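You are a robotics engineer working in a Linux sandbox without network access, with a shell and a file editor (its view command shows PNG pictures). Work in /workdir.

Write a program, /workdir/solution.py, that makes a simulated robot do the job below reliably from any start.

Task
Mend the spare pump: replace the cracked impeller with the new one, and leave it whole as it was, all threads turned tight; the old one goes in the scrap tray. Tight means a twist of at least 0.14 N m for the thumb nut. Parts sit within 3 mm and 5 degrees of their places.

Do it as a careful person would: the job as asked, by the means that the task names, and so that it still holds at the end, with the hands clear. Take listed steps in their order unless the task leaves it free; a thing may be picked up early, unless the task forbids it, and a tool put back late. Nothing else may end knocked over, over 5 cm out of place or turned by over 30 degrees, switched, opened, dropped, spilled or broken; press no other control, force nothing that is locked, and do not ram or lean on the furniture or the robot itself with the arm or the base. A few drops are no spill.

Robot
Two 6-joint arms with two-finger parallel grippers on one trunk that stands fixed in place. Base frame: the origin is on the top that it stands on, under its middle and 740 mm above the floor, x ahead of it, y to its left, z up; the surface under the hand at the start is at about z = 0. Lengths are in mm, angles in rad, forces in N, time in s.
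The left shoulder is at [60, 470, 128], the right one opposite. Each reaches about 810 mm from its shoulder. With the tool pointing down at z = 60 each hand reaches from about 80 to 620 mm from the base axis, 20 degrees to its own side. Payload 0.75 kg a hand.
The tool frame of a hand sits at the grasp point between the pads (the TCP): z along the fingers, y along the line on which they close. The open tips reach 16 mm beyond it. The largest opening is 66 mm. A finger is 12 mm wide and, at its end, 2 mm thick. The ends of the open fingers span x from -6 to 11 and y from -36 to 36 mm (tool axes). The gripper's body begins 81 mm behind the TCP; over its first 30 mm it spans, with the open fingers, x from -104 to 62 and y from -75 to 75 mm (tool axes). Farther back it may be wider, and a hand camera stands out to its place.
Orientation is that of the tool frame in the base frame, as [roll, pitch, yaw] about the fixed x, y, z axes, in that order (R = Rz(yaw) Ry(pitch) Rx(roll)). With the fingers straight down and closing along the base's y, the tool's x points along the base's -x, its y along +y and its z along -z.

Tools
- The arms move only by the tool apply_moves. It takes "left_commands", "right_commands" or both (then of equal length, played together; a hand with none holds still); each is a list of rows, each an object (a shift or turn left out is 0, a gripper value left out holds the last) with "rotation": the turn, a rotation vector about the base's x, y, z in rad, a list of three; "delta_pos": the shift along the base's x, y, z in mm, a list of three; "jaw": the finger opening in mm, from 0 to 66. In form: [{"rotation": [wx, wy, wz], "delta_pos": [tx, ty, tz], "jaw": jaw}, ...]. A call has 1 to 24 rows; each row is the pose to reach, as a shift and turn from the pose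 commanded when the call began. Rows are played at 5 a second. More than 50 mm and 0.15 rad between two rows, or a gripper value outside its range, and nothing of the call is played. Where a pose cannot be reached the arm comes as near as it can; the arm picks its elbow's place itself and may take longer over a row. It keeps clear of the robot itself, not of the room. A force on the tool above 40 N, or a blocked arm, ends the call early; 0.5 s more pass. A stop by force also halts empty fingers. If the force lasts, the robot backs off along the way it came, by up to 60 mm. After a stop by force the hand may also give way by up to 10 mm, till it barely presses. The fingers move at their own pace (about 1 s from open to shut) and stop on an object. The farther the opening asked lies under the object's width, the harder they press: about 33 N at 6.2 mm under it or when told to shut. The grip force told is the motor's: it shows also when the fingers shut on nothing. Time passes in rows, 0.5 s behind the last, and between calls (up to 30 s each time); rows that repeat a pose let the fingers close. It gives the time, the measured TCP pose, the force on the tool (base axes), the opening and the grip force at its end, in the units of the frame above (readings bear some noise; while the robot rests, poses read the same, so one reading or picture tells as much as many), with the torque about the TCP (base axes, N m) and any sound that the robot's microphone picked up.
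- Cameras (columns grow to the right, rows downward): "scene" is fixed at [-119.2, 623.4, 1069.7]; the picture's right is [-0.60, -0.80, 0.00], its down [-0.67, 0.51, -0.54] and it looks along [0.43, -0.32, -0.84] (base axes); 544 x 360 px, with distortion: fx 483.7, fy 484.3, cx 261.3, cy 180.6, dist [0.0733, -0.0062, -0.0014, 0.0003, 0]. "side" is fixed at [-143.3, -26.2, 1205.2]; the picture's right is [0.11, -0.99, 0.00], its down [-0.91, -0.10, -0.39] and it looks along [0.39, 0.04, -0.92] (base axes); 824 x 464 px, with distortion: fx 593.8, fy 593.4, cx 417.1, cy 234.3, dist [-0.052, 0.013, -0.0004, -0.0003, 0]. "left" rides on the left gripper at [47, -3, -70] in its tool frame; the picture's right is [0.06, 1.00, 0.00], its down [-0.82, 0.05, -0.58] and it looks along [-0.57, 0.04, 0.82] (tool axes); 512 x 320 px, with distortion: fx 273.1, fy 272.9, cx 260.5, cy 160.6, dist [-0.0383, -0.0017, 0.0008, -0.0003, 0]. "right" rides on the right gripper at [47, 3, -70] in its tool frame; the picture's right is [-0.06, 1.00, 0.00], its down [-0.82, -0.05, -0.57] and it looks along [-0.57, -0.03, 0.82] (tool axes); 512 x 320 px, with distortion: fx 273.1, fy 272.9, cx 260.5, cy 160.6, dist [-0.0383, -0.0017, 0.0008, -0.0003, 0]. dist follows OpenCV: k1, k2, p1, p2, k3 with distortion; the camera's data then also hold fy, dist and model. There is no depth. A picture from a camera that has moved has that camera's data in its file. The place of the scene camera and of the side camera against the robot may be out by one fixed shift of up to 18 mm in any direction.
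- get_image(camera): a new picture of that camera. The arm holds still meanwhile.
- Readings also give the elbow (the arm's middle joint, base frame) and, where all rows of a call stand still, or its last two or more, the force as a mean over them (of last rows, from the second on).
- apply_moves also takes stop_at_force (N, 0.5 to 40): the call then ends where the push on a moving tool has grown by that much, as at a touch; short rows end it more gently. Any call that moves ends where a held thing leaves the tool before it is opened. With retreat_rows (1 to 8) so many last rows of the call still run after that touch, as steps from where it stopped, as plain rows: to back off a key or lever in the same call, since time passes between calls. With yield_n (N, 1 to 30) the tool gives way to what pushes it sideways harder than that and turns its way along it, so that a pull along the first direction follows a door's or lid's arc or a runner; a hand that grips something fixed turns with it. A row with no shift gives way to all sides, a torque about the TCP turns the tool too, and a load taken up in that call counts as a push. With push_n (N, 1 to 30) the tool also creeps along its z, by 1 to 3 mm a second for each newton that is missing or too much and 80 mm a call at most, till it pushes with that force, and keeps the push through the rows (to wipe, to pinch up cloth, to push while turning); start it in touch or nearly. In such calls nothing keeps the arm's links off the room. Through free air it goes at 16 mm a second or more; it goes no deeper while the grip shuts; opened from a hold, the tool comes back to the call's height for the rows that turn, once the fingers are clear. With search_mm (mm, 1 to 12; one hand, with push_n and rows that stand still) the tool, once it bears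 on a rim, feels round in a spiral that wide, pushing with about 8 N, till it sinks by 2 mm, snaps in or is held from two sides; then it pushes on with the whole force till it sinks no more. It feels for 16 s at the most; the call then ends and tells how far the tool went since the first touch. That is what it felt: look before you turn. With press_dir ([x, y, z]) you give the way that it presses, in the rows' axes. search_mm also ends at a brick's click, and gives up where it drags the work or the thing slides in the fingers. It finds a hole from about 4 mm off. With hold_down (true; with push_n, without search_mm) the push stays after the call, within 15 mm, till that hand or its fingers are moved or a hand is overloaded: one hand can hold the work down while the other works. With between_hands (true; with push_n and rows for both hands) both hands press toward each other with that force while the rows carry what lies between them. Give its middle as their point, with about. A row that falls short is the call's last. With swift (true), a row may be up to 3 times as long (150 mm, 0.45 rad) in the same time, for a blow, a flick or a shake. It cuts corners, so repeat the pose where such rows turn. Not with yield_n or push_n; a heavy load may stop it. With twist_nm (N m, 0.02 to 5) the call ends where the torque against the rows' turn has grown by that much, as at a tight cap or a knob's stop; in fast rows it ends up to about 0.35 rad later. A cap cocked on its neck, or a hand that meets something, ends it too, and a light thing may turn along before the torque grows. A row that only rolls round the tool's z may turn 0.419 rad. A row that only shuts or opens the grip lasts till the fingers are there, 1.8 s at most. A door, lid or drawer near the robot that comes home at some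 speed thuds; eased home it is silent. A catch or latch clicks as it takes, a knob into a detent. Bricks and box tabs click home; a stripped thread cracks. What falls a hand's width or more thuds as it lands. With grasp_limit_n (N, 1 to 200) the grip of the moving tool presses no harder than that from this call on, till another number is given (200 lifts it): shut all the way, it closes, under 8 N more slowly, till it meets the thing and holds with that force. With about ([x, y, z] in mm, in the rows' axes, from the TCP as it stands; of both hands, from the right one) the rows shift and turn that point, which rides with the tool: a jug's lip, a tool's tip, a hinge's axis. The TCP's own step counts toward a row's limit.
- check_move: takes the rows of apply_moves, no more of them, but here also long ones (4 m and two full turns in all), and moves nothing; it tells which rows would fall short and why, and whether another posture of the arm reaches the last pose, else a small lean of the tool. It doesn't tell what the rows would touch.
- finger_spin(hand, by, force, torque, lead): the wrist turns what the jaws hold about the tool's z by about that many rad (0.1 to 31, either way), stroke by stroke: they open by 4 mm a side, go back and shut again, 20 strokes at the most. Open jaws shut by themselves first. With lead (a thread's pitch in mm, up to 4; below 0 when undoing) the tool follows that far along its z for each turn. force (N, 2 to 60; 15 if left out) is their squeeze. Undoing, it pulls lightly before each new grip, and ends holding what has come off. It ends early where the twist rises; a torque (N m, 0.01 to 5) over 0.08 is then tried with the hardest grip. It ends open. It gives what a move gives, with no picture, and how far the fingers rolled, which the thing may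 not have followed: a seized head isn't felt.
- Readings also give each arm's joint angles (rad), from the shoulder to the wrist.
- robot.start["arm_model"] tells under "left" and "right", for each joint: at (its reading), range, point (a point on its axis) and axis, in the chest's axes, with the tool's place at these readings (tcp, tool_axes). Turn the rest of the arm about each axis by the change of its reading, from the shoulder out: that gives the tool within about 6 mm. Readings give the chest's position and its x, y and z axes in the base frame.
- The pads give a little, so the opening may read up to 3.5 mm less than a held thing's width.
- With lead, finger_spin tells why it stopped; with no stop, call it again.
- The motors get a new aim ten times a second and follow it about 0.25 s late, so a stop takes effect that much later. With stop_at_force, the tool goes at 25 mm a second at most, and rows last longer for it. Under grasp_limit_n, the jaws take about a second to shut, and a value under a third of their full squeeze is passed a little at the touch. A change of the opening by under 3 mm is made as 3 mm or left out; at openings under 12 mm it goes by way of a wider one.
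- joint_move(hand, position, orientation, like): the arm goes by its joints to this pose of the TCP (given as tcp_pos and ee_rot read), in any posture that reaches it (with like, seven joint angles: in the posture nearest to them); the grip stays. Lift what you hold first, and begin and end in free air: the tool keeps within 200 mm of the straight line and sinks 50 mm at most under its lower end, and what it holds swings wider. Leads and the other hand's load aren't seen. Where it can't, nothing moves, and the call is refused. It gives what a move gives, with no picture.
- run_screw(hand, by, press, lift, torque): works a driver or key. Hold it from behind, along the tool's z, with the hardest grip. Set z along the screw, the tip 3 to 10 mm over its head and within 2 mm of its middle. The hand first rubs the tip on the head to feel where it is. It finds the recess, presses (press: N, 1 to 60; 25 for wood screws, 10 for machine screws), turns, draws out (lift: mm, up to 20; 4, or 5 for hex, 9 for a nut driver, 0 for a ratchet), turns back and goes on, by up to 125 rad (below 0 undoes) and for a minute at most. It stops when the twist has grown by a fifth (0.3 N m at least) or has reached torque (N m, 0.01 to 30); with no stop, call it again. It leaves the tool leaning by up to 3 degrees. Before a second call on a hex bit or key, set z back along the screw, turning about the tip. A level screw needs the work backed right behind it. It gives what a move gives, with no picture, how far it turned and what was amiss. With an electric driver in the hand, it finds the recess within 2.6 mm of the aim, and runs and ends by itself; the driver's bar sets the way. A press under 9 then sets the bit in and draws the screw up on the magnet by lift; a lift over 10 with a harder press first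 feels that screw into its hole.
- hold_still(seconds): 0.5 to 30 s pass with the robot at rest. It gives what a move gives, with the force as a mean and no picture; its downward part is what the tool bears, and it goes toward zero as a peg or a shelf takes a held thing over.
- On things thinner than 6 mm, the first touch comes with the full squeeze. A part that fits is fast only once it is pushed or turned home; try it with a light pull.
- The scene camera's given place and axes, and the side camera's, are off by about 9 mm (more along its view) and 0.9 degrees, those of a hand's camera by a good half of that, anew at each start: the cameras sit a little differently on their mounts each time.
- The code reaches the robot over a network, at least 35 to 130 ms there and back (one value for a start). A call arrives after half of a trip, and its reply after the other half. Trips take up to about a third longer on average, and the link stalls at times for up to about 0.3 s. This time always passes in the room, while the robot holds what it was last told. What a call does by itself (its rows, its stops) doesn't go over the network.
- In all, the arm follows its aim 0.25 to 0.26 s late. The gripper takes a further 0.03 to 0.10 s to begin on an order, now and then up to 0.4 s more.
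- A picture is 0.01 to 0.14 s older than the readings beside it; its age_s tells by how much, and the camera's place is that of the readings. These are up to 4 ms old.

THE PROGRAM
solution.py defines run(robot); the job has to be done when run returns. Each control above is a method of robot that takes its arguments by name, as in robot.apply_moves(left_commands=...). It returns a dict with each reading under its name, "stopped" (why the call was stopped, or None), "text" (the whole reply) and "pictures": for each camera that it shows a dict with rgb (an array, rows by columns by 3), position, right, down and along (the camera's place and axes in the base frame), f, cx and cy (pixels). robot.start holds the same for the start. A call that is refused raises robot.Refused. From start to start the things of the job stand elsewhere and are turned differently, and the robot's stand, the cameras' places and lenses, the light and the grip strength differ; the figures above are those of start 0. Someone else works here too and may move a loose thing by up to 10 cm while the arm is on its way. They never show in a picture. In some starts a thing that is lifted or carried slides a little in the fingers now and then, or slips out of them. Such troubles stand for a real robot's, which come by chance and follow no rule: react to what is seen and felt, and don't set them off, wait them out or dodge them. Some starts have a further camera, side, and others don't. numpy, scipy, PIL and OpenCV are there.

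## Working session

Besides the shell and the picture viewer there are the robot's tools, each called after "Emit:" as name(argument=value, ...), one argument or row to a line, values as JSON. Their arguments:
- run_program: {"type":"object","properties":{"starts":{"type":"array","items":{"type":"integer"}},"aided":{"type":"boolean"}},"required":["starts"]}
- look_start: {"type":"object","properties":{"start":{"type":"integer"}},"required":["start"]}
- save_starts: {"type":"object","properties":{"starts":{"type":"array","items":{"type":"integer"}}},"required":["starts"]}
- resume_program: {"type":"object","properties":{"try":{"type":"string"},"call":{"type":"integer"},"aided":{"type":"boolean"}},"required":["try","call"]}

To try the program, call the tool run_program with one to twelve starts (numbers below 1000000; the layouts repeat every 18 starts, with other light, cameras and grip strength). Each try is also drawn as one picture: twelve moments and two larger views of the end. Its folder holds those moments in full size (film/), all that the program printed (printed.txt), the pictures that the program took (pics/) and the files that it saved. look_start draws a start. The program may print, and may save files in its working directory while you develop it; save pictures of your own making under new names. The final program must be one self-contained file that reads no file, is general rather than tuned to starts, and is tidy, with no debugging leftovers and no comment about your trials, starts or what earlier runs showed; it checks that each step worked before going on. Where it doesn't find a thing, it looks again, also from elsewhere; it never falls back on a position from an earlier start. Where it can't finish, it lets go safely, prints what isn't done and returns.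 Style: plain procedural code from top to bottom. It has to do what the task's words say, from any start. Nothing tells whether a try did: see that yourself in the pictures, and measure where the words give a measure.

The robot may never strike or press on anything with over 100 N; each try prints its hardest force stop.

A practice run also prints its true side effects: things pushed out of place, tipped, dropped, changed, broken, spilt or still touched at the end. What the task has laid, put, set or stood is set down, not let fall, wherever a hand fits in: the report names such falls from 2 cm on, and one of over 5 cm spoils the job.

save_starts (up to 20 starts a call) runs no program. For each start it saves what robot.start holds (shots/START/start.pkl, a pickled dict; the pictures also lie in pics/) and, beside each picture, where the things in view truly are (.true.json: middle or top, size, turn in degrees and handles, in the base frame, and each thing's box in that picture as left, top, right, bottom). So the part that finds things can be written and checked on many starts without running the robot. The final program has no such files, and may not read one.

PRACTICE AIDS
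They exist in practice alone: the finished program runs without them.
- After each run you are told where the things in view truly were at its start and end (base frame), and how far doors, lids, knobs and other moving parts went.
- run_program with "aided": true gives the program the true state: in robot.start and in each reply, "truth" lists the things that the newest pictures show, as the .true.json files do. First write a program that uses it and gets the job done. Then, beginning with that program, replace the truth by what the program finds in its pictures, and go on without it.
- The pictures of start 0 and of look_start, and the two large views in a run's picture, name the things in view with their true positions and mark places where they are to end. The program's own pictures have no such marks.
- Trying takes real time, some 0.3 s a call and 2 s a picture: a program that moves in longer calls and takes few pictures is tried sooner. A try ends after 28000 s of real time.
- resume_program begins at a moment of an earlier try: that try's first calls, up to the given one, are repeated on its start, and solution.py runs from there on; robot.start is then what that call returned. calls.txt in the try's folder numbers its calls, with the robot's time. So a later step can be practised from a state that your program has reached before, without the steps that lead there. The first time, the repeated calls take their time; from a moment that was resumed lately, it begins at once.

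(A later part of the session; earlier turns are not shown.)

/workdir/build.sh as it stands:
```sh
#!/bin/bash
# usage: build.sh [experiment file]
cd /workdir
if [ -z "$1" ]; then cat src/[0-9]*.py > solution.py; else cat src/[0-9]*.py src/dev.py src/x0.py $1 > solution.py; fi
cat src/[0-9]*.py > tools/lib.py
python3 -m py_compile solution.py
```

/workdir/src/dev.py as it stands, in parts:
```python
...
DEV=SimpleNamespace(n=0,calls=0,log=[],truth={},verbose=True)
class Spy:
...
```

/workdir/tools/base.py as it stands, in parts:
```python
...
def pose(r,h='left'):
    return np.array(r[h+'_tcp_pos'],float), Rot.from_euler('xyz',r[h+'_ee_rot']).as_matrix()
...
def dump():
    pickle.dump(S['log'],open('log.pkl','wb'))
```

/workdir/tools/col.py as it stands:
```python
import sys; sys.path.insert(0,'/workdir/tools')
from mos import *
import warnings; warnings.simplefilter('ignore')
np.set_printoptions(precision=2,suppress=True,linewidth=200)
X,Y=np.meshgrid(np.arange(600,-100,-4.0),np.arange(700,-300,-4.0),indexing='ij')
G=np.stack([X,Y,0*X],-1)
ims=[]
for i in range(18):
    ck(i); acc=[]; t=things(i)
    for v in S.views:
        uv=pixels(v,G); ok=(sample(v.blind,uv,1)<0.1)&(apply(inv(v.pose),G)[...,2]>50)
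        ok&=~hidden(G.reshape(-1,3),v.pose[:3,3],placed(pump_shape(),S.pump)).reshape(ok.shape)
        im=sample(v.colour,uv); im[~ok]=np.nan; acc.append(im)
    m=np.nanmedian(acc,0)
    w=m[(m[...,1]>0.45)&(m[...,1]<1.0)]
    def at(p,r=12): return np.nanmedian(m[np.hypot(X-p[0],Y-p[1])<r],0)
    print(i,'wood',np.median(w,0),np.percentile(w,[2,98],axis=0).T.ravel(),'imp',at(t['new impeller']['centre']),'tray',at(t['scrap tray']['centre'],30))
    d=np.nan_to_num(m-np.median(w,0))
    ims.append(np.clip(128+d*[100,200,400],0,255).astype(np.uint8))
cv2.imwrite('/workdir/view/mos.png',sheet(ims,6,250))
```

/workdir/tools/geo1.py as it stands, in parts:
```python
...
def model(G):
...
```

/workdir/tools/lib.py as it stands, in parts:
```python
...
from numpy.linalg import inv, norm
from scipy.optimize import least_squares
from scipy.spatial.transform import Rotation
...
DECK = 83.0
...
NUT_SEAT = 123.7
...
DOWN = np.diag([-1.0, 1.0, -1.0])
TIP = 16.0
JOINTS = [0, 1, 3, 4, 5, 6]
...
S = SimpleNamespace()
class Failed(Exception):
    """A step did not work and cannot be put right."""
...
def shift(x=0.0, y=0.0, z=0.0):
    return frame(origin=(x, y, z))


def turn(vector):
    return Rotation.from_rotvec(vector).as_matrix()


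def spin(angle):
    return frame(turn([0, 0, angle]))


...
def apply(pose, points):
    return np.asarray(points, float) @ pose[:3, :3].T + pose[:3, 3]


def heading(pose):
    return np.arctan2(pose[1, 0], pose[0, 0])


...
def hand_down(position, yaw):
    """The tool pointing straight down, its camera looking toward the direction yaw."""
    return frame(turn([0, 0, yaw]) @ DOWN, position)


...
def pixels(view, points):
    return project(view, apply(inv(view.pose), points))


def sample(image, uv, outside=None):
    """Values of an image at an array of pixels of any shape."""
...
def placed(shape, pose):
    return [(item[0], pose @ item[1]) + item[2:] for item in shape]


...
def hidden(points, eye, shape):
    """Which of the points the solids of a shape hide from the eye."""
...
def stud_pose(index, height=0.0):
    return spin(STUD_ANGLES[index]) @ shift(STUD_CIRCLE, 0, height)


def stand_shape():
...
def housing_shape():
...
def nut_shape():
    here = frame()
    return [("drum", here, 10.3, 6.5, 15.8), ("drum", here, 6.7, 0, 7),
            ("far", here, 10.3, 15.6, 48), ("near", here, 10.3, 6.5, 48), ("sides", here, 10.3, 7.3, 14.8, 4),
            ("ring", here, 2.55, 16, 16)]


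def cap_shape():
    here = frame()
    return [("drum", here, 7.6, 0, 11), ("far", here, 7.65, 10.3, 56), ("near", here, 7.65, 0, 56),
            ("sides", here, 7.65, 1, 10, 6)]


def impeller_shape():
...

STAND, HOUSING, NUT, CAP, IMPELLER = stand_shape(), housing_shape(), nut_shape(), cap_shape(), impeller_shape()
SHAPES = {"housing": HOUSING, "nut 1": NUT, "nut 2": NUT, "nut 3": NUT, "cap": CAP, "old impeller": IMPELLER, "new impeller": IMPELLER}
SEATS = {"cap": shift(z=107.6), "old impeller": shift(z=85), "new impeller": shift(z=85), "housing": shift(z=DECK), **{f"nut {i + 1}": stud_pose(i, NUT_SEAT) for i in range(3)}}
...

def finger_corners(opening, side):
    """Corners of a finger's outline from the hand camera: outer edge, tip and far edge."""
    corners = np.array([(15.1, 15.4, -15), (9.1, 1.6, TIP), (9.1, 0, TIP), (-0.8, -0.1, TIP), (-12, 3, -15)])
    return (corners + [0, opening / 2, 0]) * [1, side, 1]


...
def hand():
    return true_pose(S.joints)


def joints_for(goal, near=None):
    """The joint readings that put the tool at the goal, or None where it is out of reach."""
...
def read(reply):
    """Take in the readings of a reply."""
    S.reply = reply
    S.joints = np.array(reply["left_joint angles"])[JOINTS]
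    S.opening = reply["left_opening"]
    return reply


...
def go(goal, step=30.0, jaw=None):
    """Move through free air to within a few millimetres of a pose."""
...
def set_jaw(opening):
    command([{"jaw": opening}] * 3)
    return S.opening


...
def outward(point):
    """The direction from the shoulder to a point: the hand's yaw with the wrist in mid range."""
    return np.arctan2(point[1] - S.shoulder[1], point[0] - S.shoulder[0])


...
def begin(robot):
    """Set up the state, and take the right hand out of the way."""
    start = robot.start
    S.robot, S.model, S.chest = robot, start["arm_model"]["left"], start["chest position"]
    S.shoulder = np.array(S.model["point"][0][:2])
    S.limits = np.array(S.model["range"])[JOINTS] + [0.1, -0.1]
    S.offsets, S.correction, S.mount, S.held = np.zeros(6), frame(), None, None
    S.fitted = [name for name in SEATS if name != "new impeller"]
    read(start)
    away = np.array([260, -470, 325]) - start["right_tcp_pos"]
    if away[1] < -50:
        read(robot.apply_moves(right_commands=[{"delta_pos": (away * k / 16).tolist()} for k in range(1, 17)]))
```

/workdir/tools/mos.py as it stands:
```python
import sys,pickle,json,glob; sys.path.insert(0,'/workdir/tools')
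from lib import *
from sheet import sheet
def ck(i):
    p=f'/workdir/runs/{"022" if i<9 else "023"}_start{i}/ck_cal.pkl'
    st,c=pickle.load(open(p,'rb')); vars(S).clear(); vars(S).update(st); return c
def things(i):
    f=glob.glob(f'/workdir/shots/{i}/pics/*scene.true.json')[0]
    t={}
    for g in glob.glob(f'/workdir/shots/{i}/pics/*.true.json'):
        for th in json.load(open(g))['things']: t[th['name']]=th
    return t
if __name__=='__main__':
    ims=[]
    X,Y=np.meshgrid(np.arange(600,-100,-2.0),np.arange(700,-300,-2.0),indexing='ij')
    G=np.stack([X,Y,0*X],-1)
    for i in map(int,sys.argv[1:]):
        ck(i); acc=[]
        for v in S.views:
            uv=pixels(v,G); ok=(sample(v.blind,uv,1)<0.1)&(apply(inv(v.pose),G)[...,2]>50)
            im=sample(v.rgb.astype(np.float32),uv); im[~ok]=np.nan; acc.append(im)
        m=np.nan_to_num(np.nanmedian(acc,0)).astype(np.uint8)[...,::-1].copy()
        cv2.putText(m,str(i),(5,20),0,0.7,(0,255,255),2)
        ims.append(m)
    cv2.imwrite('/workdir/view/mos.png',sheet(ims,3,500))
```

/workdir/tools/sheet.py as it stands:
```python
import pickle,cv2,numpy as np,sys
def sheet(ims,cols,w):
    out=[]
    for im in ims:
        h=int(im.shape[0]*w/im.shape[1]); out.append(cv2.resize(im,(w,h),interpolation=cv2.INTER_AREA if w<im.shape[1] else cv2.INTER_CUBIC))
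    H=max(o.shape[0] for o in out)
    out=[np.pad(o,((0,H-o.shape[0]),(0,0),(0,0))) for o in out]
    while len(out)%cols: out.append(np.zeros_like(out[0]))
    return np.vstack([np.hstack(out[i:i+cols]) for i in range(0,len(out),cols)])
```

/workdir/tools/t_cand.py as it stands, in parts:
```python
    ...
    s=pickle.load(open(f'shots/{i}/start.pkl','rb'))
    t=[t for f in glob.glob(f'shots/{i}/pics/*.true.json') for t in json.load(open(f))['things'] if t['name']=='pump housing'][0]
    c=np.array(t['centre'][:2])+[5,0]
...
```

View /workdir/view/mos.png

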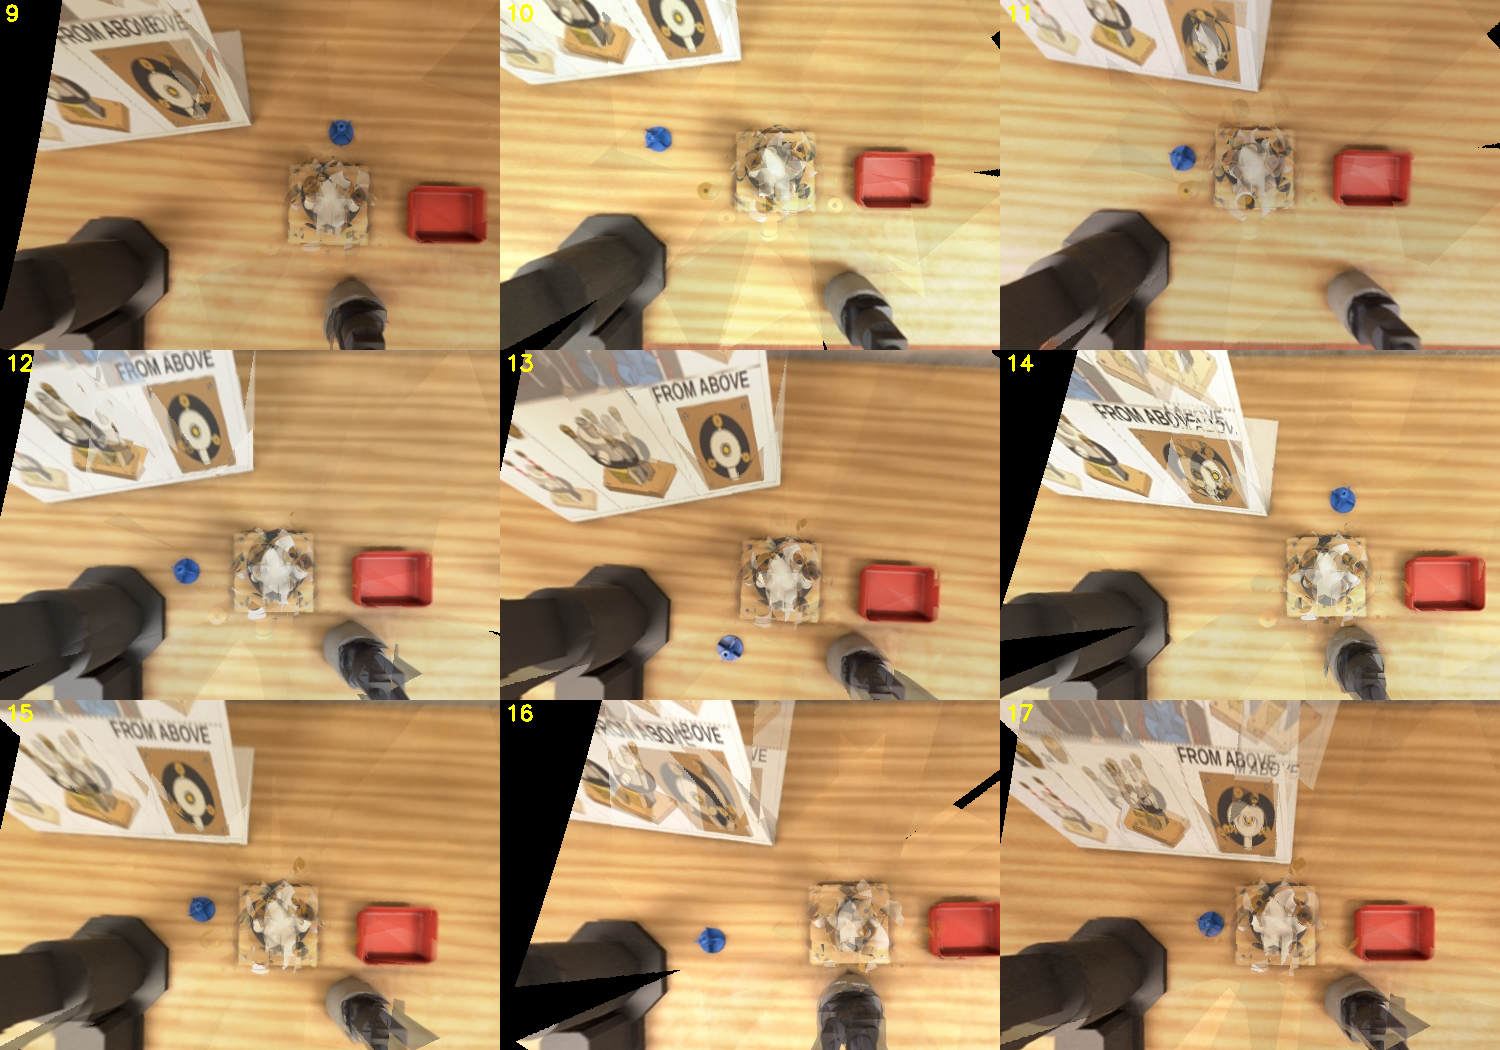

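```bash
cd /workdir; sed -i "s/t\['scrap tray'\]\['centre'\]/t['scrap']['top']/" tools/col.py; OMP_NUM_THREADS=1 python3 tools/col.py
```

```text
0 wood [5.19 0.59 0.07] [ 4.75  5.36  0.46  0.82 -0.23  0.09] imp [ 4.69 -0.75 -0.04] tray [ 4.87  0.95 -0.32]
1 wood [5.04 0.69 0.08] [4.67 5.3  0.47 0.78 0.03 0.11] imp [ 4.65 -0.75 -0.01] tray [ 4.88  1.03 -0.31]
2 wood [5.24 0.59 0.06] [ 4.87  5.38  0.46  0.81 -0.29  0.09] imp [ 4.71 -0.52 -0.07] tray [ 5.07  0.82 -0.3 ]
3 wood [5.2  0.64 0.07] [ 4.79  5.35  0.46  0.77 -0.18  0.1 ] imp [ 4.77 -0.73 -0.03] tray [ 5.15  0.65 -0.2 ]
4 wood [5.05 0.57 0.08] [ 4.62  5.21  0.46  0.77 -0.25  0.11] imp [ 4.64 -0.73 -0.02] tray [ 4.89  0.69 -0.23]
5 wood [5.19 0.54 0.07] [ 4.73  5.38  0.46  0.91 -0.31  0.08] imp [ 4.55 -0.74 -0.05] tray [ 4.88  1.   -0.35]
6 wood [5.18 0.52 0.07] [ 4.72  5.32  0.45  0.82 -0.31  0.1 ] imp [ 4.72 -0.93 -0.02] tray [ 5.1   0.64 -0.26]
7 wood [5.21 0.58 0.07] [ 4.84  5.33  0.46  0.76 -0.26  0.1 ] imp [ 4.58 -0.51 -0.07] tray [ 5.1   0.73 -0.26]
8 wood [5.15 0.57 0.07] [ 4.77  5.42  0.46  0.9  -0.31  0.11] imp [ 4.68 -0.77 -0.05] tray [ 4.92  0.98 -0.34]
9 wood [5.01 0.65 0.06] [4.61 5.22 0.46 0.76 0.02 0.1 ] imp [ 4.51 -0.65 -0.04] tray [ 4.69  1.05 -0.34]
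10 wood [5.28 0.55 0.1 ] [ 4.82  5.41  0.46  0.74 -0.22  0.13] imp [ 4.89 -0.9  -0.01] tray [ 5.14  0.67 -0.21]
11 wood [5.11 0.57 0.07] [ 4.7   5.29  0.46  0.77 -0.26  0.1 ] imp [ 4.85 -0.66 -0.06] tray [ 4.99  0.7  -0.25]
12 wood [5.18 0.53 0.07] [ 4.74  5.34  0.46  0.83 -0.3   0.08] imp [ 4.7  -0.9  -0.02] tray [ 5.06  0.75 -0.28]
13 wood [5.11 0.62 0.06] [ 4.73  5.32  0.46  0.86 -0.28  0.09] imp [ 4.72 -0.36 -0.08] tray [ 4.97  0.85 -0.29]
14 wood [5.22 0.58 0.08] [ 4.8   5.36  0.46  0.83 -0.27  0.11] imp [ 4.81 -0.85 -0.02] tray [ 5.09  0.8  -0.26]
15 wood [5.14 0.64 0.08] [ 4.79  5.38  0.47  0.84 -0.24  0.11] imp [ 4.66 -0.73 -0.02] tray [ 5.05  0.84 -0.26]
16 wood [5.19 0.62 0.06] [ 4.78  5.41  0.46  0.9  -0.31  0.09] imp [ 4.63 -0.79 -0.04] tray [ 4.94  0.95 -0.32]
17 wood [5.1  0.66 0.06] [ 4.72  5.35  0.46  0.85 -0.25  0.09] imp [ 4.59 -0.68 -0.04] tray [ 5.03  0.82 -0.26]
```

View /workdir/view/mos.png

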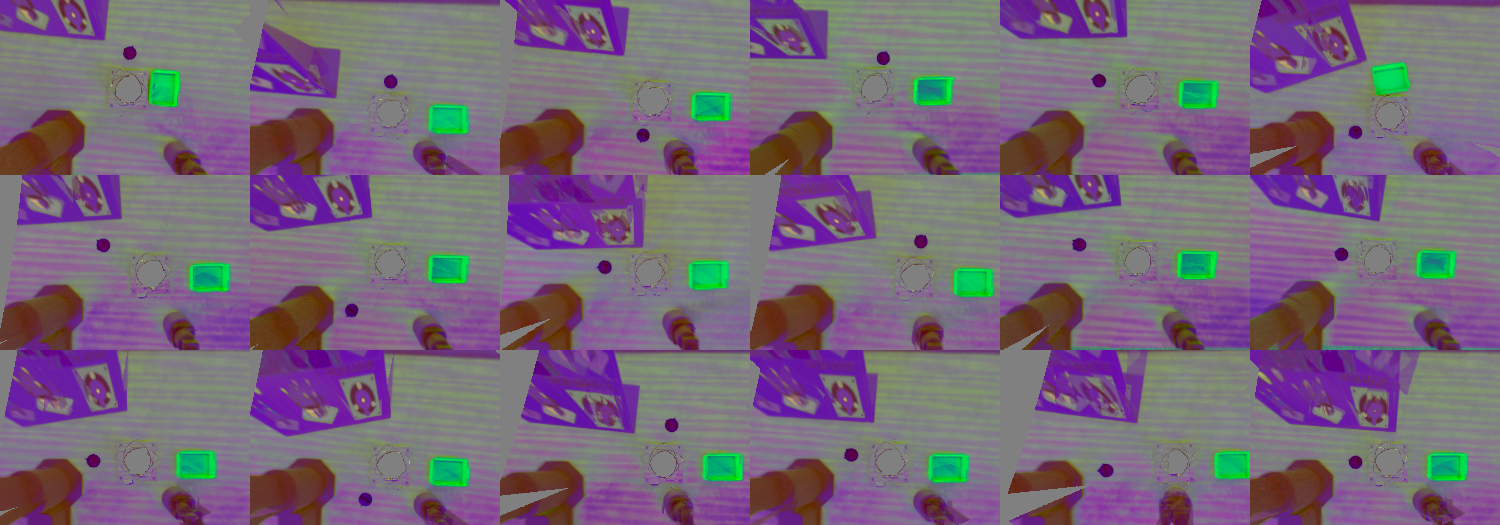

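```bash
cd /workdir; python3 - <<'EOF'
import re
p='src/30_shapes.py'; s=open(p).read()
a=s.index('STAND, HOUSING'); b=s.index('def finger_corners')
s=s[:a]+'''def part(shape, seat, radius, height, grip, width, jaw, symmetry):
    """grip: the TCP's height over the underside; width: between the pads; jaw: the opening to come with."""
    return SimpleNamespace(shape=shape, seat=seat, radius=radius, height=height, grip=grip, width=width, jaw=jaw,
                           symmetry=symmetry)


STAND = stand_shape()
NUTS = ["first nut", "second nut", "third nut"]
PARTS = {"old impeller": part(impeller_shape(), shift(z=85), 25, 22, 30, 15.3, 30, 4),
         "new impeller": part(impeller_shape(), shift(z=85), 25, 22, 30, 15.3, 30, 4),
         "cap": part(cap_shape(), shift(z=107.6), 8, 12, 17.5, 13.7, 28, 48),
         "housing": part(housing_shape(), shift(z=DECK), 62, 68, 63, 22.7, 38, 1),
         **{name: part(nut_shape(), stud_pose(index, NUT_SEAT), 11, 16, 20.5, 19.4, 30, 48)
            for index, name in enumerate(NUTS)}}


def pump_shape(without=None):
    """The stand with the parts that are on it now."""
    return STAND + [item for name in S.fitted if name != without for item in placed(PARTS[name].shape, PARTS[name].seat)]


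'''+s[b:]
open(p,'w').write(s)
p='src/50_calib.py'; s=open(p).read()
s=s.replace('S.fitted = [name for name in SEATS if name != "new impeller"]','S.fitted, S.places = [name for name in PARTS if name != "new impeller"], {}')
open(p,'w').write(s)
p='src/10_head.py'; s=open(p).read()
s=s.replace('from scipy.optimize','from scipy import ndimage\nfrom scipy.optimize')
open(p,'w').write(s)
EOF
cat > src/60_table.py <<'EOF'


# ---------------------------------------------------------------- the table

CELL = 4.0
TABLE = np.stack(np.meshgrid(np.arange(-120, 640, CELL), np.arange(-400, 720, CELL), 0, indexing="ij"), -1)[:, :, 0]
HAND_BOXES = [(-TIP, -11, 6, 26), (15, -22, 16, 42), (40, -30, 30, 62), (50, -72, 0, 25), (81, -62, 104, 75)]


def held_shape():
    return placed(PARTS[S.held].shape, hand() @ S.grip) if S.held else []


def from_above(views, height=0.0):
    """Brightness, warmth and green of a level plane, as the median of the views (nan: not seen)."""
    points = (TABLE + [0, 0, height]).reshape(-1, 3)
    layers = []
    for view in views:
        uv = pixels(view, points)
        unseen = sample(view.blind, uv, 1) > 0.1
        unseen[~unseen] = hidden(points[~unseen], view.pose[:3, 3], placed(pump_shape(), S.pump) + held_shape())
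        layers.append(np.ma.array(sample(view.colour, uv), mask=np.tile(unseen[:, None], 3)))
    return np.ma.median(np.ma.stack(layers), 0).filled(np.nan).T.reshape((3,) + TABLE.shape[:2])


def survey(views):
    """Map the bare wood, and the tall things as posts (x, y, radius, height)."""
    bright, warm, green = from_above(views)
    wood = (warm > 0.2) & (green > -0.05)
    S.room = CELL * ndimage.distance_transform_edt(np.pad(ndimage.median_filter(wood, 3), 1))[1:-1, 1:-1]
    pale = (np.abs(warm - 0.05) < 0.2) & (bright > np.median(bright[wood]) - 0.5) & (TABLE[..., 0] > 150)
    pale = ndimage.binary_opening(pale & (norm(TABLE - S.pump[:3, 3], axis=2) > 85), iterations=2)
    foot = TABLE[pale & ~ndimage.binary_erosion(pale)][::3]
    # The leaflet stands on its front edge and leans back, away from the robot.
    S.posts = [(x + 0.45 * height - 15, y, 0, height) for x, y, _ in foot for height in (40, 110, 190, 270)]
    S.posts += [(0, 0, 50, 600), (*S.shoulder, 105, 40), (*S.shoulder, 65, 200)]


def posts(without=None):
    """Everything that stands on the table."""
    pump = [(0, 0, 60, DECK), (0, 0, 26, 152 if "housing" in S.fitted else 120)]
    pump += [(x, y, 36, 18) for x in (-48, 0, 48) for y in (-48, 0, 48)]
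    pump += [(*stud_pose(index)[:2, 3], 11 if "housing" in S.fitted else 3, 140) for index in range(3)]
    loose = [(*pose[:2, 3], PARTS[name].radius, PARTS[name].height) for name, pose in S.places.items() if name != without]
    tray = [(*apply(S.tray, [x, y, 0])[:2], 28, 28) for x in (-42, 0, 42) for y in (-27, 27)]
    return np.array(S.posts + [(*apply(S.pump, [x, y, 0])[:2], r, h) for x, y, r, h in pump] + loose + tray)


def clearance(position, yaw, around):
    """How far the hand, pointing down, stays from the posts around it."""
    ahead, aside = ((around[:, :2] - position[:2]) @ turn([0, 0, yaw])[:2, :2]).T
    least = 200.0
    for rise, back, front, half in HAND_BOXES:
        out = np.array([np.maximum(back - ahead, ahead - front), np.abs(aside) - half])
        gaps = norm(np.maximum(out, 0), axis=0) + np.minimum(out.max(0), 0) - around[:, 2]
        least = np.min(gaps[around[:, 3] > position[2] + rise - 4], initial=least)
    return least


def best_yaw(position, yaws, around):
    """Of the yaws in reach, the one with room for the hand that needs the least turning, and that room."""
    options = []
    for yaw in yaws:
        joints = joints_for(hand_down(position, yaw))
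        if joints is not None and abs(joints[5]) < 2.9:
            room = min(clearance(position, yaw, around), 25)
            options.append((room - 1.5 * abs(joints[5] - S.joints[5]), yaw, room))
    return max(options)[1:] if options else (None, -np.inf)


def free_spot(name):
    """A pose of the hand for setting a part down on bare wood, near the pump and clear of everything."""
    item, around = PARTS[name], posts(name)
    spots = TABLE[::3, ::3][S.room[::3, ::3] > item.radius + 12]
    spots = spots[np.abs(norm(spots[:, :2] - S.shoulder, axis=1) - 350) < 150]
    gaps = (norm(spots[:, None, :2] - around[:, :2], axis=2) - around[:, 2]).min(1) - item.radius
    if "housing" in S.places:
        gaps = np.minimum(gaps, norm(spots - S.places["housing"][:3, 3], axis=1) - 85 - item.radius)
    worth = np.minimum(gaps, 50) - 0.15 * norm(spots - S.pump[:3, 3], axis=1)
    for index in np.argsort(-worth):
        position = spots[index] + [0, 0, item.grip]
        if gaps[index] > 15:
            yaw, room = best_yaw(position, np.arange(12) * np.pi / 6, around)
            if room > 20:
                return hand_down(position, yaw)
    raise Failed(f"there is no free place for the {name}")


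def patches(colour, inside, least):
    """Places where a colour (+1; other colours -1, not seen 0) fills an outline and ends there, the best first."""
    rim = ndimage.binary_dilation(inside, iterations=5) & ~ndimage.binary_dilation(inside, iterations=2)
    score = sum(sign * cv2.filter2D(colour.astype(np.float32), -1, mask / mask.sum(), borderType=cv2.BORDER_CONSTANT)
                for sign, mask in ((0.5, inside), (-0.5, rim)))
    peaks = (score == ndimage.maximum_filter(score, 9)) & (score > least)
    return sorted(zip(score[peaks], map(tuple, TABLE[peaks])), reverse=True)


def tray_in(views):
    """The pose of the red tray, or None."""
    green = from_above(views, 22)[2]
    red = np.nan_to_num(np.clip((-0.07 - green) / 0.05, -1, 1))
    x, y = np.mgrid[-26:27, -26:27] * CELL
    found = []
    for yaw in np.arange(0, np.pi, np.pi / 18):
        inside = (np.abs(x * np.cos(yaw) + y * np.sin(yaw)) < 65) & (np.abs(y * np.cos(yaw) - x * np.sin(yaw)) < 50)
        found += [(score, place, yaw) for score, place in patches(red, inside, 0.65)]
    if not found:
        return None
    _, place, yaw = max(found)
    return shift(*place) @ spin(yaw)


def blue_patches(views):
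    warm = from_above(views, 8)[1]
    disc = np.hypot(*np.mgrid[-12:13, -12:13] * CELL) < 24
    return [place for _, place in patches(np.nan_to_num(np.clip((-0.05 - warm) / 0.1, -1, 1)), disc, 0.55)]
EOF
./build.sh; cat > tools/t_sur.py <<'EOF'
import sys,time; sys.path.insert(0,'/workdir/tools')
from mos import *
import lib
np.set_printoptions(precision=1,suppress=True,linewidth=200)
ims=[]
for i in range(18):
    ck(i); t=things(i); S.fitted=[n for n in PARTS if n!='new impeller']; S.places={}
    t0=time.time()
    survey(S.views); S.tray=tray_in(S.views); b=blue_patches(S.views)
    g=np.array(t['pump housing']['centre'][:2])+[5,0]
    T=shift(*g)@inv(S.pump)
    S.places['new impeller']=shift(*b[0])
    out=[]
    for n in NUTS+['housing','cap']:
        S.fitted.remove(n); h=free_spot(n); S.places[n]=shift(*h[:2,3]); out.append(h)
    S.fitted.remove('old impeller')
    ip=np.r_[b[0][:2],30]; iy=np.radians(t['new impeller']['yaw'])+heading(S.pump)
    y,room=best_yaw(ip,iy+np.arange(4)*np.pi/2,posts('new impeller'))
    rooms=[clearance(ip,a,posts('new impeller')) for a in np.arange(0,2*np.pi,np.pi/36)]
    worst=np.max(np.reshape(rooms,(4,-1)),0).min()
    sweep=min(clearance(apply(S.pump@PARTS[n].seat,[0,0,20]),a,np.array(S.posts)) for n in NUTS for a in np.arange(0,6.3,0.2))
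    print(i,'tray',(T@S.tray)[:2,3]-t['scrap']['top'][:2],'blue',len(b),apply(T,b[0])[:2]-t['new impeller']['centre'][:2],'room %.0f worst %.0f sweep %.0f'%(room,worst,sweep),'d',[int(norm(h[:2,3]-S.pump[:2,3])) for h in out],'%.1fs'%(time.time()-t0))
    im=np.repeat((np.minimum(S.room,40)*2+(S.room>0)*120).astype(np.uint8)[...,None],3,2)
    im=cv2.resize(im,None,fx=2,fy=2,interpolation=cv2.INTER_NEAREST)
    P=lambda p:(int((p[1]+400)/2),int((p[0]+120)/2))
    for x,y_,r,h in posts(): cv2.circle(im,P((x,y_)),int(r/2),(255,0,0) if h<100 else (0,0,255),1)
    for h in out: cv2.line(im,P(h[:2,3]),P(h[:2,3]-50*h[:2,0]),(0,160,0),2)
    ims.append(im[::-1,::-1].copy())
cv2.imwrite('/workdir/view/mos.png',sheet(ims,5,340))
EOF
OMP_NUM_THREADS=1 python3 tools/t_sur.py
```

```text
0 tray [0.5 1.4] blue 1 [-5.2  1.2] room 7 worst 4 sweep 87 d [146, 147, 162, 268, 160] 1.3s
1 tray [-0.6  2.8] blue 1 [-6.1  1. ] room -5 worst -12 sweep -17 d [147, 152, 162, 222, 159] 1.2s
2 tray [1.4 3.1] blue 1 [ 2.3 -1.7] room 10 worst -4 sweep 2 d [150, 157, 157, 249, 167] 1.6s
3 tray [-0.3  3.3] blue 1 [-3.7  3.5] room -5 worst -14 sweep 101 d [151, 152, 157, 265, 158] 1.0s
4 tray [0.2 4. ] blue 1 [-2.9 -5.2] room 25 worst 25 sweep 65 d [147, 157, 158, 263, 158] 1.3s
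5 tray [-1.2 -0.2] blue 2 [ 3.5 -3.6] room 18 worst -1 sweep -22 d [149, 150, 153, 218, 157] 1.2s
6 tray [1.3 2.7] blue 1 [-4.5 -3.3] room 25 worst 47 sweep 15 d [148, 156, 158, 210, 162] 1.6s
7 tray [-1.3  2. ] blue 1 [ 3.9 -3.2] room 17 worst 17 sweep 67 d [148, 150, 158, 272, 157] 1.4s
8 tray [-0.4  3. ] blue 1 [-1.3 -5.7] room 25 worst 19 sweep 23 d [157, 158, 183, 280, 253] 1.7s
9 tray [1.2 3.4] blue 1 [-3.1  0.9] room 13 worst 4 sweep -9 d [148, 159, 162, 215, 154] 1.2s
10 tray [-0.3  1.3] blue 1 [-2.4 -3.3] room 25 worst 29 sweep 81 d [148, 148, 155, 263, 150] 1.5s
11 tray [0.1 3.6] blue 1 [-0.  -2.9] room 16 worst 6 sweep 89 d [145, 159, 168, 270, 160] 1.4s
12 tray [2.9 2.2] blue 1 [-3.6 -3.8] room 13 worst 14 sweep -4 d [147, 153, 165, 241, 162] 1.9s
13 tray [-1.5  3.4] blue 1 [ 5.2 -3.8] room 25 worst 25 sweep -27 d [150, 151, 156, 507, 164] 1.5s
14 tray [0.2 3.6] blue 2 [-5.3  1.2] room 25 worst 13 sweep -51 d [151, 164, 188, 278, 205] 1.9s
15 tray [2.3 2.9] blue 1 [-2.5 -4.3] room 25 worst 16 sweep -15 d [149, 156, 164, 250, 162] 1.4s
16 tray [-0.5  6.2] blue 1 [-0.3 -7.5] room 25 worst 50 sweep -39 d [150, 153, 164, 257, 157] 1.3s
17 tray [1.8 6.2] blue 1 [-0.6 -2.7] room -1 worst -9 sweep -11 d [150, 162, 165, 476, 176] 1.5s
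```

View /workdir/view/mos.png

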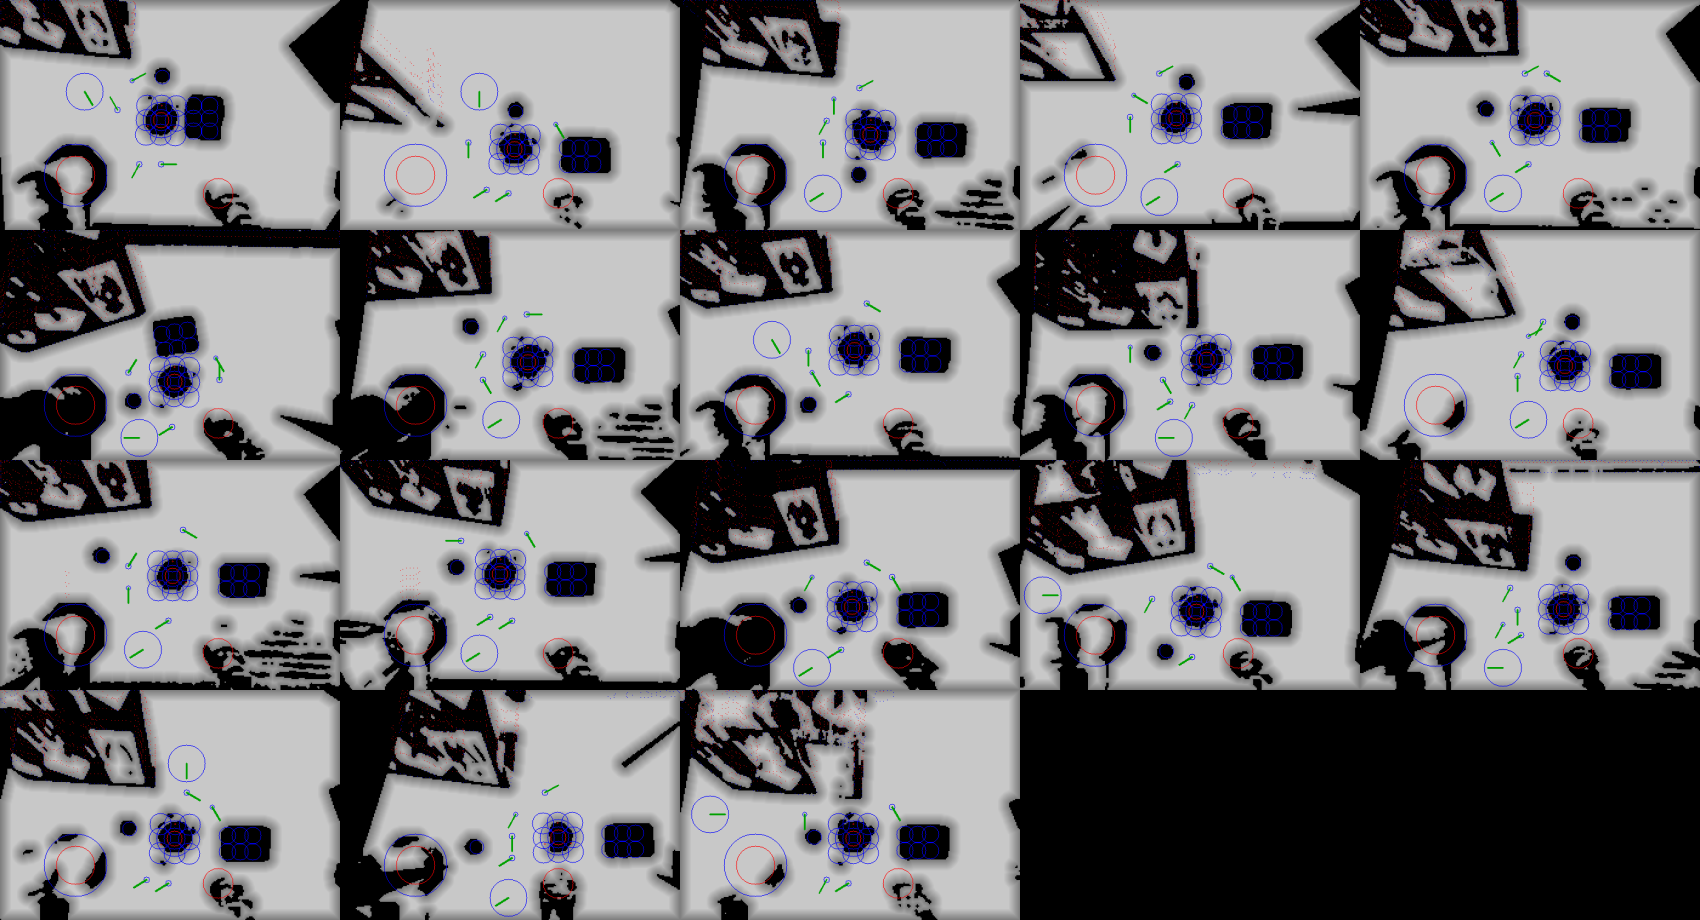

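```bash
cd /workdir; ls runs/023_start16/film runs/023_start16/pics; python3 - <<'EOF'
import sys; sys.path.insert(0,'/workdir/tools')
from sheet import *
import glob
fs=sorted(glob.glob('/workdir/runs/023_start16/film/*'))
ims=[cv2.imread(f) for f in fs]; print([i.shape for i in ims])
cv2.imwrite('/workdir/view/a.png',sheet([ims[k] for k in (3,5,7,9)],2,800))
EOF
```

```text
runs/023_start16/film:
00_0s.png
01_0s.png
02_7s.png
03_7s.png
04_17s.png
05_17s.png
06_25s.png
07_25s.png
08_33s.png
09_33s.png
10_38s.png
11_38s.png

runs/023_start16/pics:
000_left.json
000_left.png
000_right.json
000_right.png
000_scene.json
000_scene.png
000_side.json
000_side.png
005_left.json
005_left.png
007_left.json
007_left.png
008_left.json
008_left.png
011_left.json
011_left.png
013_left.json
013_left.png
018_left.json
018_left.png
022_left.json
022_left.png
024_left.json
024_left.png
[(400, 640, 3), (400, 640, 3), (400, 640, 3), (400, 640, 3), (400, 640, 3), (400, 640, 3), (400, 640, 3), (400, 640, 3), (400, 640, 3), (400, 640, 3), (400, 640, 3), (400, 640, 3)]
```

View /workdir/view/a.png

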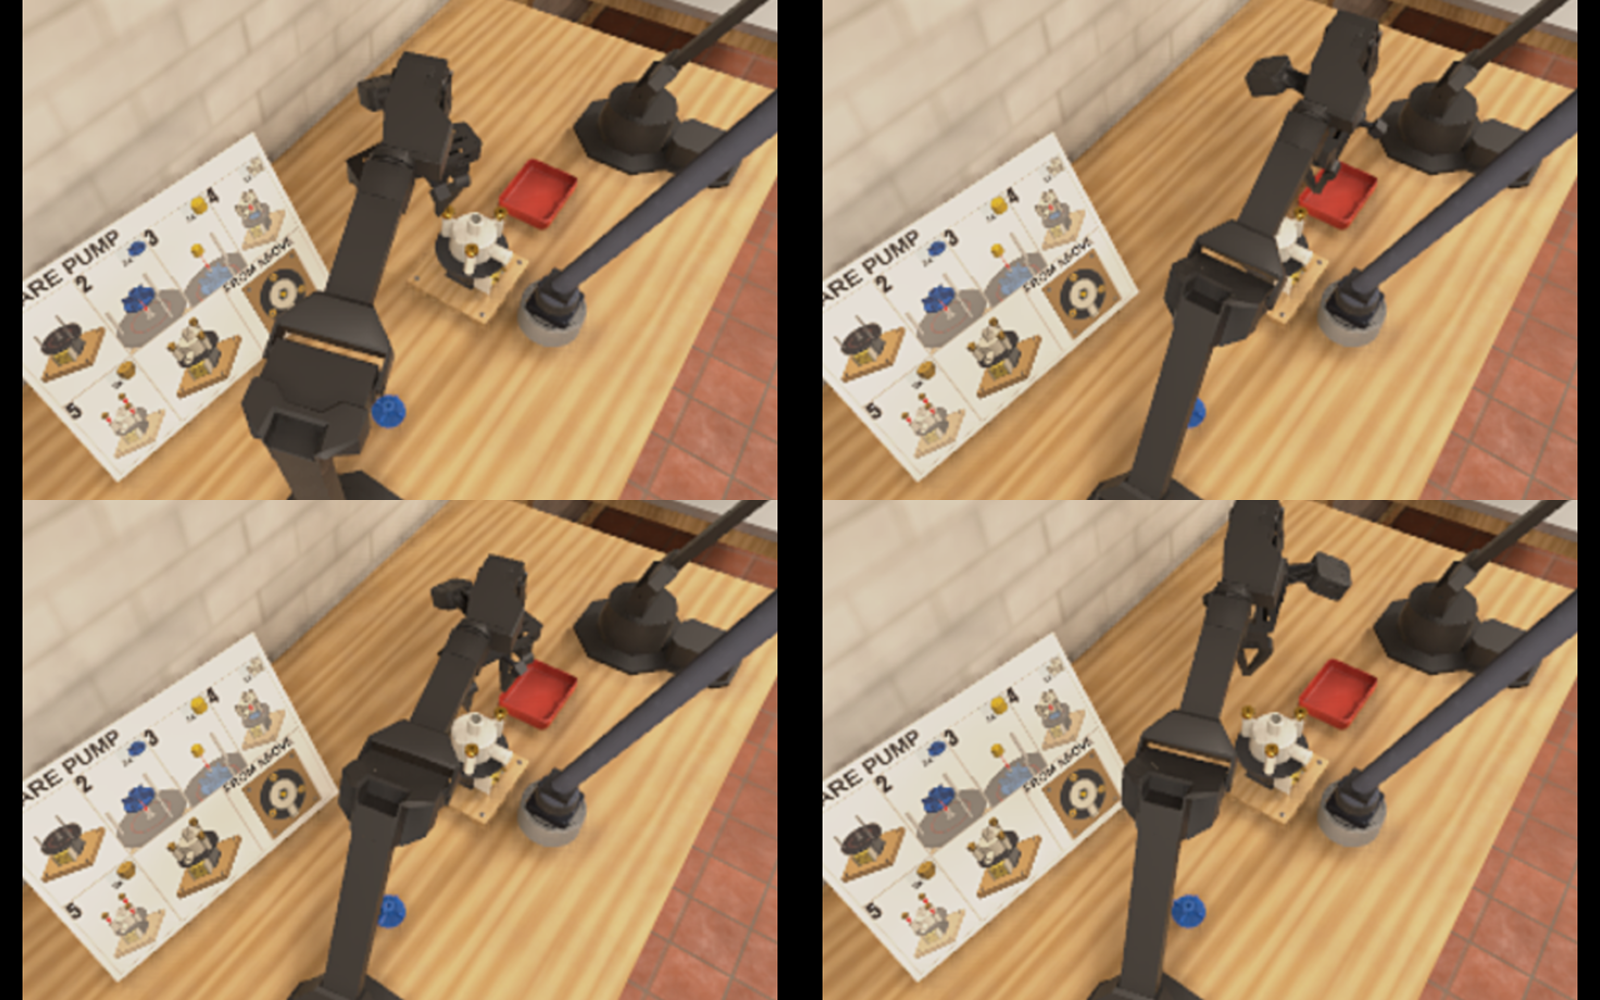

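```bash
cd /workdir; cat > src/x1.py <<'EOF'
@guarded
def run(robot):
    robot=Spy(robot); DEV.verbose=False
    begin(robot)
    out=[]
    # sweep near the pole
    go(hand_down([130,44,260],outward([130,44])-2.8))
    for p,z in (((130,44),144),((130,-44),144),((110,0),144)):
        go(hand_down([*p,260],outward(p)-2.8))
        rows=[{"delta_pos":[0,0,z-260],"rotation":[0,0,0]}]
        go(hand_down([*p,z+30],outward(p)-2.8))
        r=robot.check_move(left_commands=[{"rotation":[0,0,0.4*k],"delta_pos":[0,0,-30]} for k in range(15)])
        go(hand_down([*p,260],outward(p)-2.8))
    go(hand_down([330,150,400],outward([330,150])))
    for a in (0,np.pi/2):
        R=turn([0,0,-np.pi/2])@turn([0,-np.pi/2,0])@DOWN@turn([0,0,a])
        e=Rotation.from_matrix(R).as_euler('xyz')
        read(robot.joint_move(hand='left',position=[200,-60,450],orientation=e.tolist()))
        for j in (66,30):
            set_jaw(j)
            out.append((hand(),robot.get_image(camera='side')['pictures']['side']))
    pickle.dump(out,open('sil.pkl','wb'))
EOF
./build.sh src/x1.py
```

```text
(no output)
```

Emit:
run_program(
  starts=[0],
)

```text
start 0: the program ran to its end; ended at 13 s after 6 calls; force stops 0; side effects: none; picture: runs/024_start0/film.png
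truly, at the start (base frame, mm): new impeller middle [397.0, 198.0, 11.0], turned -115.0 degrees; pump housing middle [245.0, 200.0, 117.0], turned -90.0 degrees; thumb nut middle [298.0, 200.0, 132.0], turned -90.0 degrees; thumb nut middle [230.0, 244.0, 132.0], turned -90.0 degrees; thumb nut middle [230.0, 156.0, 132.0], turned -90.0 degrees; scrap top [259.0, 66.0, 4.0], turned 178.0 degrees; leaflet middle [554.0, 503.0, 133.0], turned -94.0 degrees; scrap tray middle [259.0, 66.0, 14.0], turned 178.0 degrees
truly, at the end (base frame, mm): new impeller middle [397.0, 198.0, 11.0], turned -115.0 degrees; pump housing middle [245.0, 200.0, 117.0], turned -90.0 degrees; thumb nut middle [298.0, 200.0, 132.0], turned -90.0 degrees; thumb nut middle [230.0, 244.0, 132.0], turned -90.0 degrees; thumb nut middle [230.0, 156.0, 132.0], turned -90.0 degrees; scrap top [259.0, 66.0, 4.0], turned 178.0 degrees; scrap tray middle [259.0, 66.0, 14.0], turned 178.0 degrees
   #5 check_move | every row is in reach
Traceback (most recent call last):
  File "solution.py", line 906, in run
    try: f(robot)
         ~^^^^^^^
  File "solution.py", line 919, in run
    go(hand_down([*p,260],outward(p)-2.8))
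    ~~^^^^^^^^^^^^^^^^^^^^^^^^^^^^^^^^^^^^
  File "solution.py", line 455, in go
    if move(goal, step, jaw):
       ~~~~^^^^^^^^^^^^^^^^^
  File "solution.py", line 440, in move
    raise Failed("a pose is out of the arm's reach")
<run_path>.Failed: a pose is out of the arm's reach
Traceback (most recent call last):
  File "solution.py", line 906, in run
    try: f(robot)
         ~^^^^^^^
  File "solution.py", line 919, in run
    go(hand_down([*p,260],outward(p)-2.8))
    ~~^^^^^^^^^^^^^^^^^^^^^^^^^^^^^^^^^^^^
  File "solution.py", line 455, in go
    if move(goal, step, jaw):
       ~~~~^^^^^^^^^^^^^^^^^
  File "solution.py", line 440, in move
    raise Failed("a pose is out of the arm's reach")
<run_path>.Failed: a pose is out of the arm's reach
```

```bash
cd /workdir; cat > /tmp/a.py <<'EOF'
import sys; sys.path.insert(0,'/workdir/tools')
from mos import *
np.set_printoptions(precision=2,suppress=True,linewidth=200)
ck(16); print(np.array(S.model['range'])[JOINTS], np.degrees(S.offsets)); S.offsets=np.zeros(6)
for z in (20,60,100,145,180,210,230,260,300,330):
    ok=[r for r in range(60,720,5) if joints_for(hand_down([60,470-r,z],-np.pi/2)) is not None]
    print(z,ok[0],ok[-1],joints_for(hand_down([60,470-ok[0],z],-np.pi/2)),joints_for(hand_down([60,470-ok[-1],z],-np.pi/2)))
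for i in range(18):
    ck(i); print(i,np.degrees(S.offsets),S.pump[:2,3],[int(norm((S.pump@PARTS[n].seat)[:2,3]-S.shoulder)) for n in NUTS])
EOF
python3 /tmp/a.py
```

```text
[[-3.05  3.05]
 [-1.82  1.22]
 [ 0.03  3.11]
 [-3.05  3.05]
 [-1.83  2.2 ]
 [-3.05  3.05]] [ 0.01 -0.08 -0.28 -1.68  0.86  3.43]
20 60 595 [ 1.57 -0.95  2.97 -0.    1.12 -0.01] [ 1.57  1.11  0.42 -0.    1.61 -0.  ]
60 60 590 [ 1.57 -1.06  2.86 -0.    1.35 -0.01] [ 1.57  1.09  0.32 -0.    1.73 -0.  ]
100 60 580 [ 1.57 -1.09  2.73 -0.    1.51 -0.01] [ 1.57  1.04  0.3  -0.    1.81 -0.  ]
145 60 565 [ 1.57 -1.09  2.58 -0.    1.66 -0.01] [ 1.57  0.97  0.28 -0.    1.9  -0.  ]
180 60 550 [ 1.57 -1.07  2.45 -0.    1.76 -0.01] [ 1.57  0.89  0.3  -0.    1.95 -0.  ]
210 60 535 [ 1.57 -1.04  2.35 -0.    1.84 -0.01] [ 1.57  0.83  0.31 -0.    2.   -0.  ]
230 60 525 [ 1.57 -1.02  2.27 -0.    1.89 -0.01] [ 1.57  0.83  0.24 -0.    2.07 -0.  ]
260 60 505 [ 1.57 -0.98  2.16 -0.    1.97 -0.01] [ 1.57  0.73  0.33 -0.    2.08 -0.  ]
300 60 470 [ 1.57 -0.92  2.   -0.    2.07 -0.01] [ 1.57  0.56  0.49 -0.    2.09 -0.  ]
330 85 430 [ 1.57 -0.8   1.85 -0.    2.1  -0.  ] [ 1.57  0.39  0.67 -0.    2.08 -0.  ]
0 [ 0.02 -0.37  0.22  5.61 -0.81 -2.37] [242.27 188.84] [364, 287, 361]
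1 [ 0.    0.1  -0.49  2.56  0.22  1.06] [146.15 144.64] [353, 289, 373]
2 [ 0.    0.08 -0.16  3.34 -0.21 -2.25] [194.87  92.5 ] [420, 352, 435]
3 [ 0.    0.3  -0.25 -3.06  2.14 -2.97] [248.2  204.86] [354, 277, 351]
4 [ 0.02  0.07 -0.1   2.41  0.78  0.65] [242.29 143.71] [400, 325, 403]
5 [ 0.02 -0.22 -0.34  2.42  2.01  0.33] [138.31 145.56] [348, 286, 372]
6 [ 0.01  0.42 -0.47 -1.75  0.24 -1.74] [203.96 101.36] [415, 347, 430]
7 [ 0.01  0.57 -0.6   1.23  2.32 -4.07] [243.19 145.76] [398, 324, 401]
8 [ 0.01  0.37 -0.64 -2.94 -1.2   1.87] [211.45 105.26] [414, 347, 429]
9 [-0.01  0.11 -0.54  2.77  1.23  0.18] [190.65  44.24] [462, 397, 481]
10 [ 0.01  0.23 -0.37 -0.53 -1.38 -0.83] [256.35 150.58] [402, 327, 403]
11 [ 0.02  0.54 -0.79  2.8  -3.6   0.12] [262.04 192.19] [374, 296, 368]
12 [-0.    0.11  0.   -2.69  0.2  -2.55] [155.26 153.8 ] [346, 282, 367]
13 [ 0.    0.18 -0.35  6.21  0.53 -0.8 ] [138.52 139.63] [355, 292, 377]
14 [ 0.01  0.24 -0.55 -0.37  1.48  2.29] [146.26  48.46] [442, 383, 469]
15 [-0.01  0.19 -0.64  2.18 -0.22  0.82] [148.74 144.87] [353, 289, 374]
16 [ 0.01 -0.08 -0.28 -1.68  0.86  3.43] [152.27   1.99] [487, 430, 516]
17 [ 0.   -0.06 -0.26 -0.04  0.25  3.77] [149.45 149.75] [348, 285, 370]
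```

```bash
cd /workdir; sed -i 's/260/200/g' src/x1.py; sed -i 's/(((130,44),144),((130,-44),144),((110,0),144))/(((130,44),144),((130,-44),144),((110,0),144),((90,0),144))/' src/x1.py; ./build.sh src/x1.py
```

```text
(no output)
```

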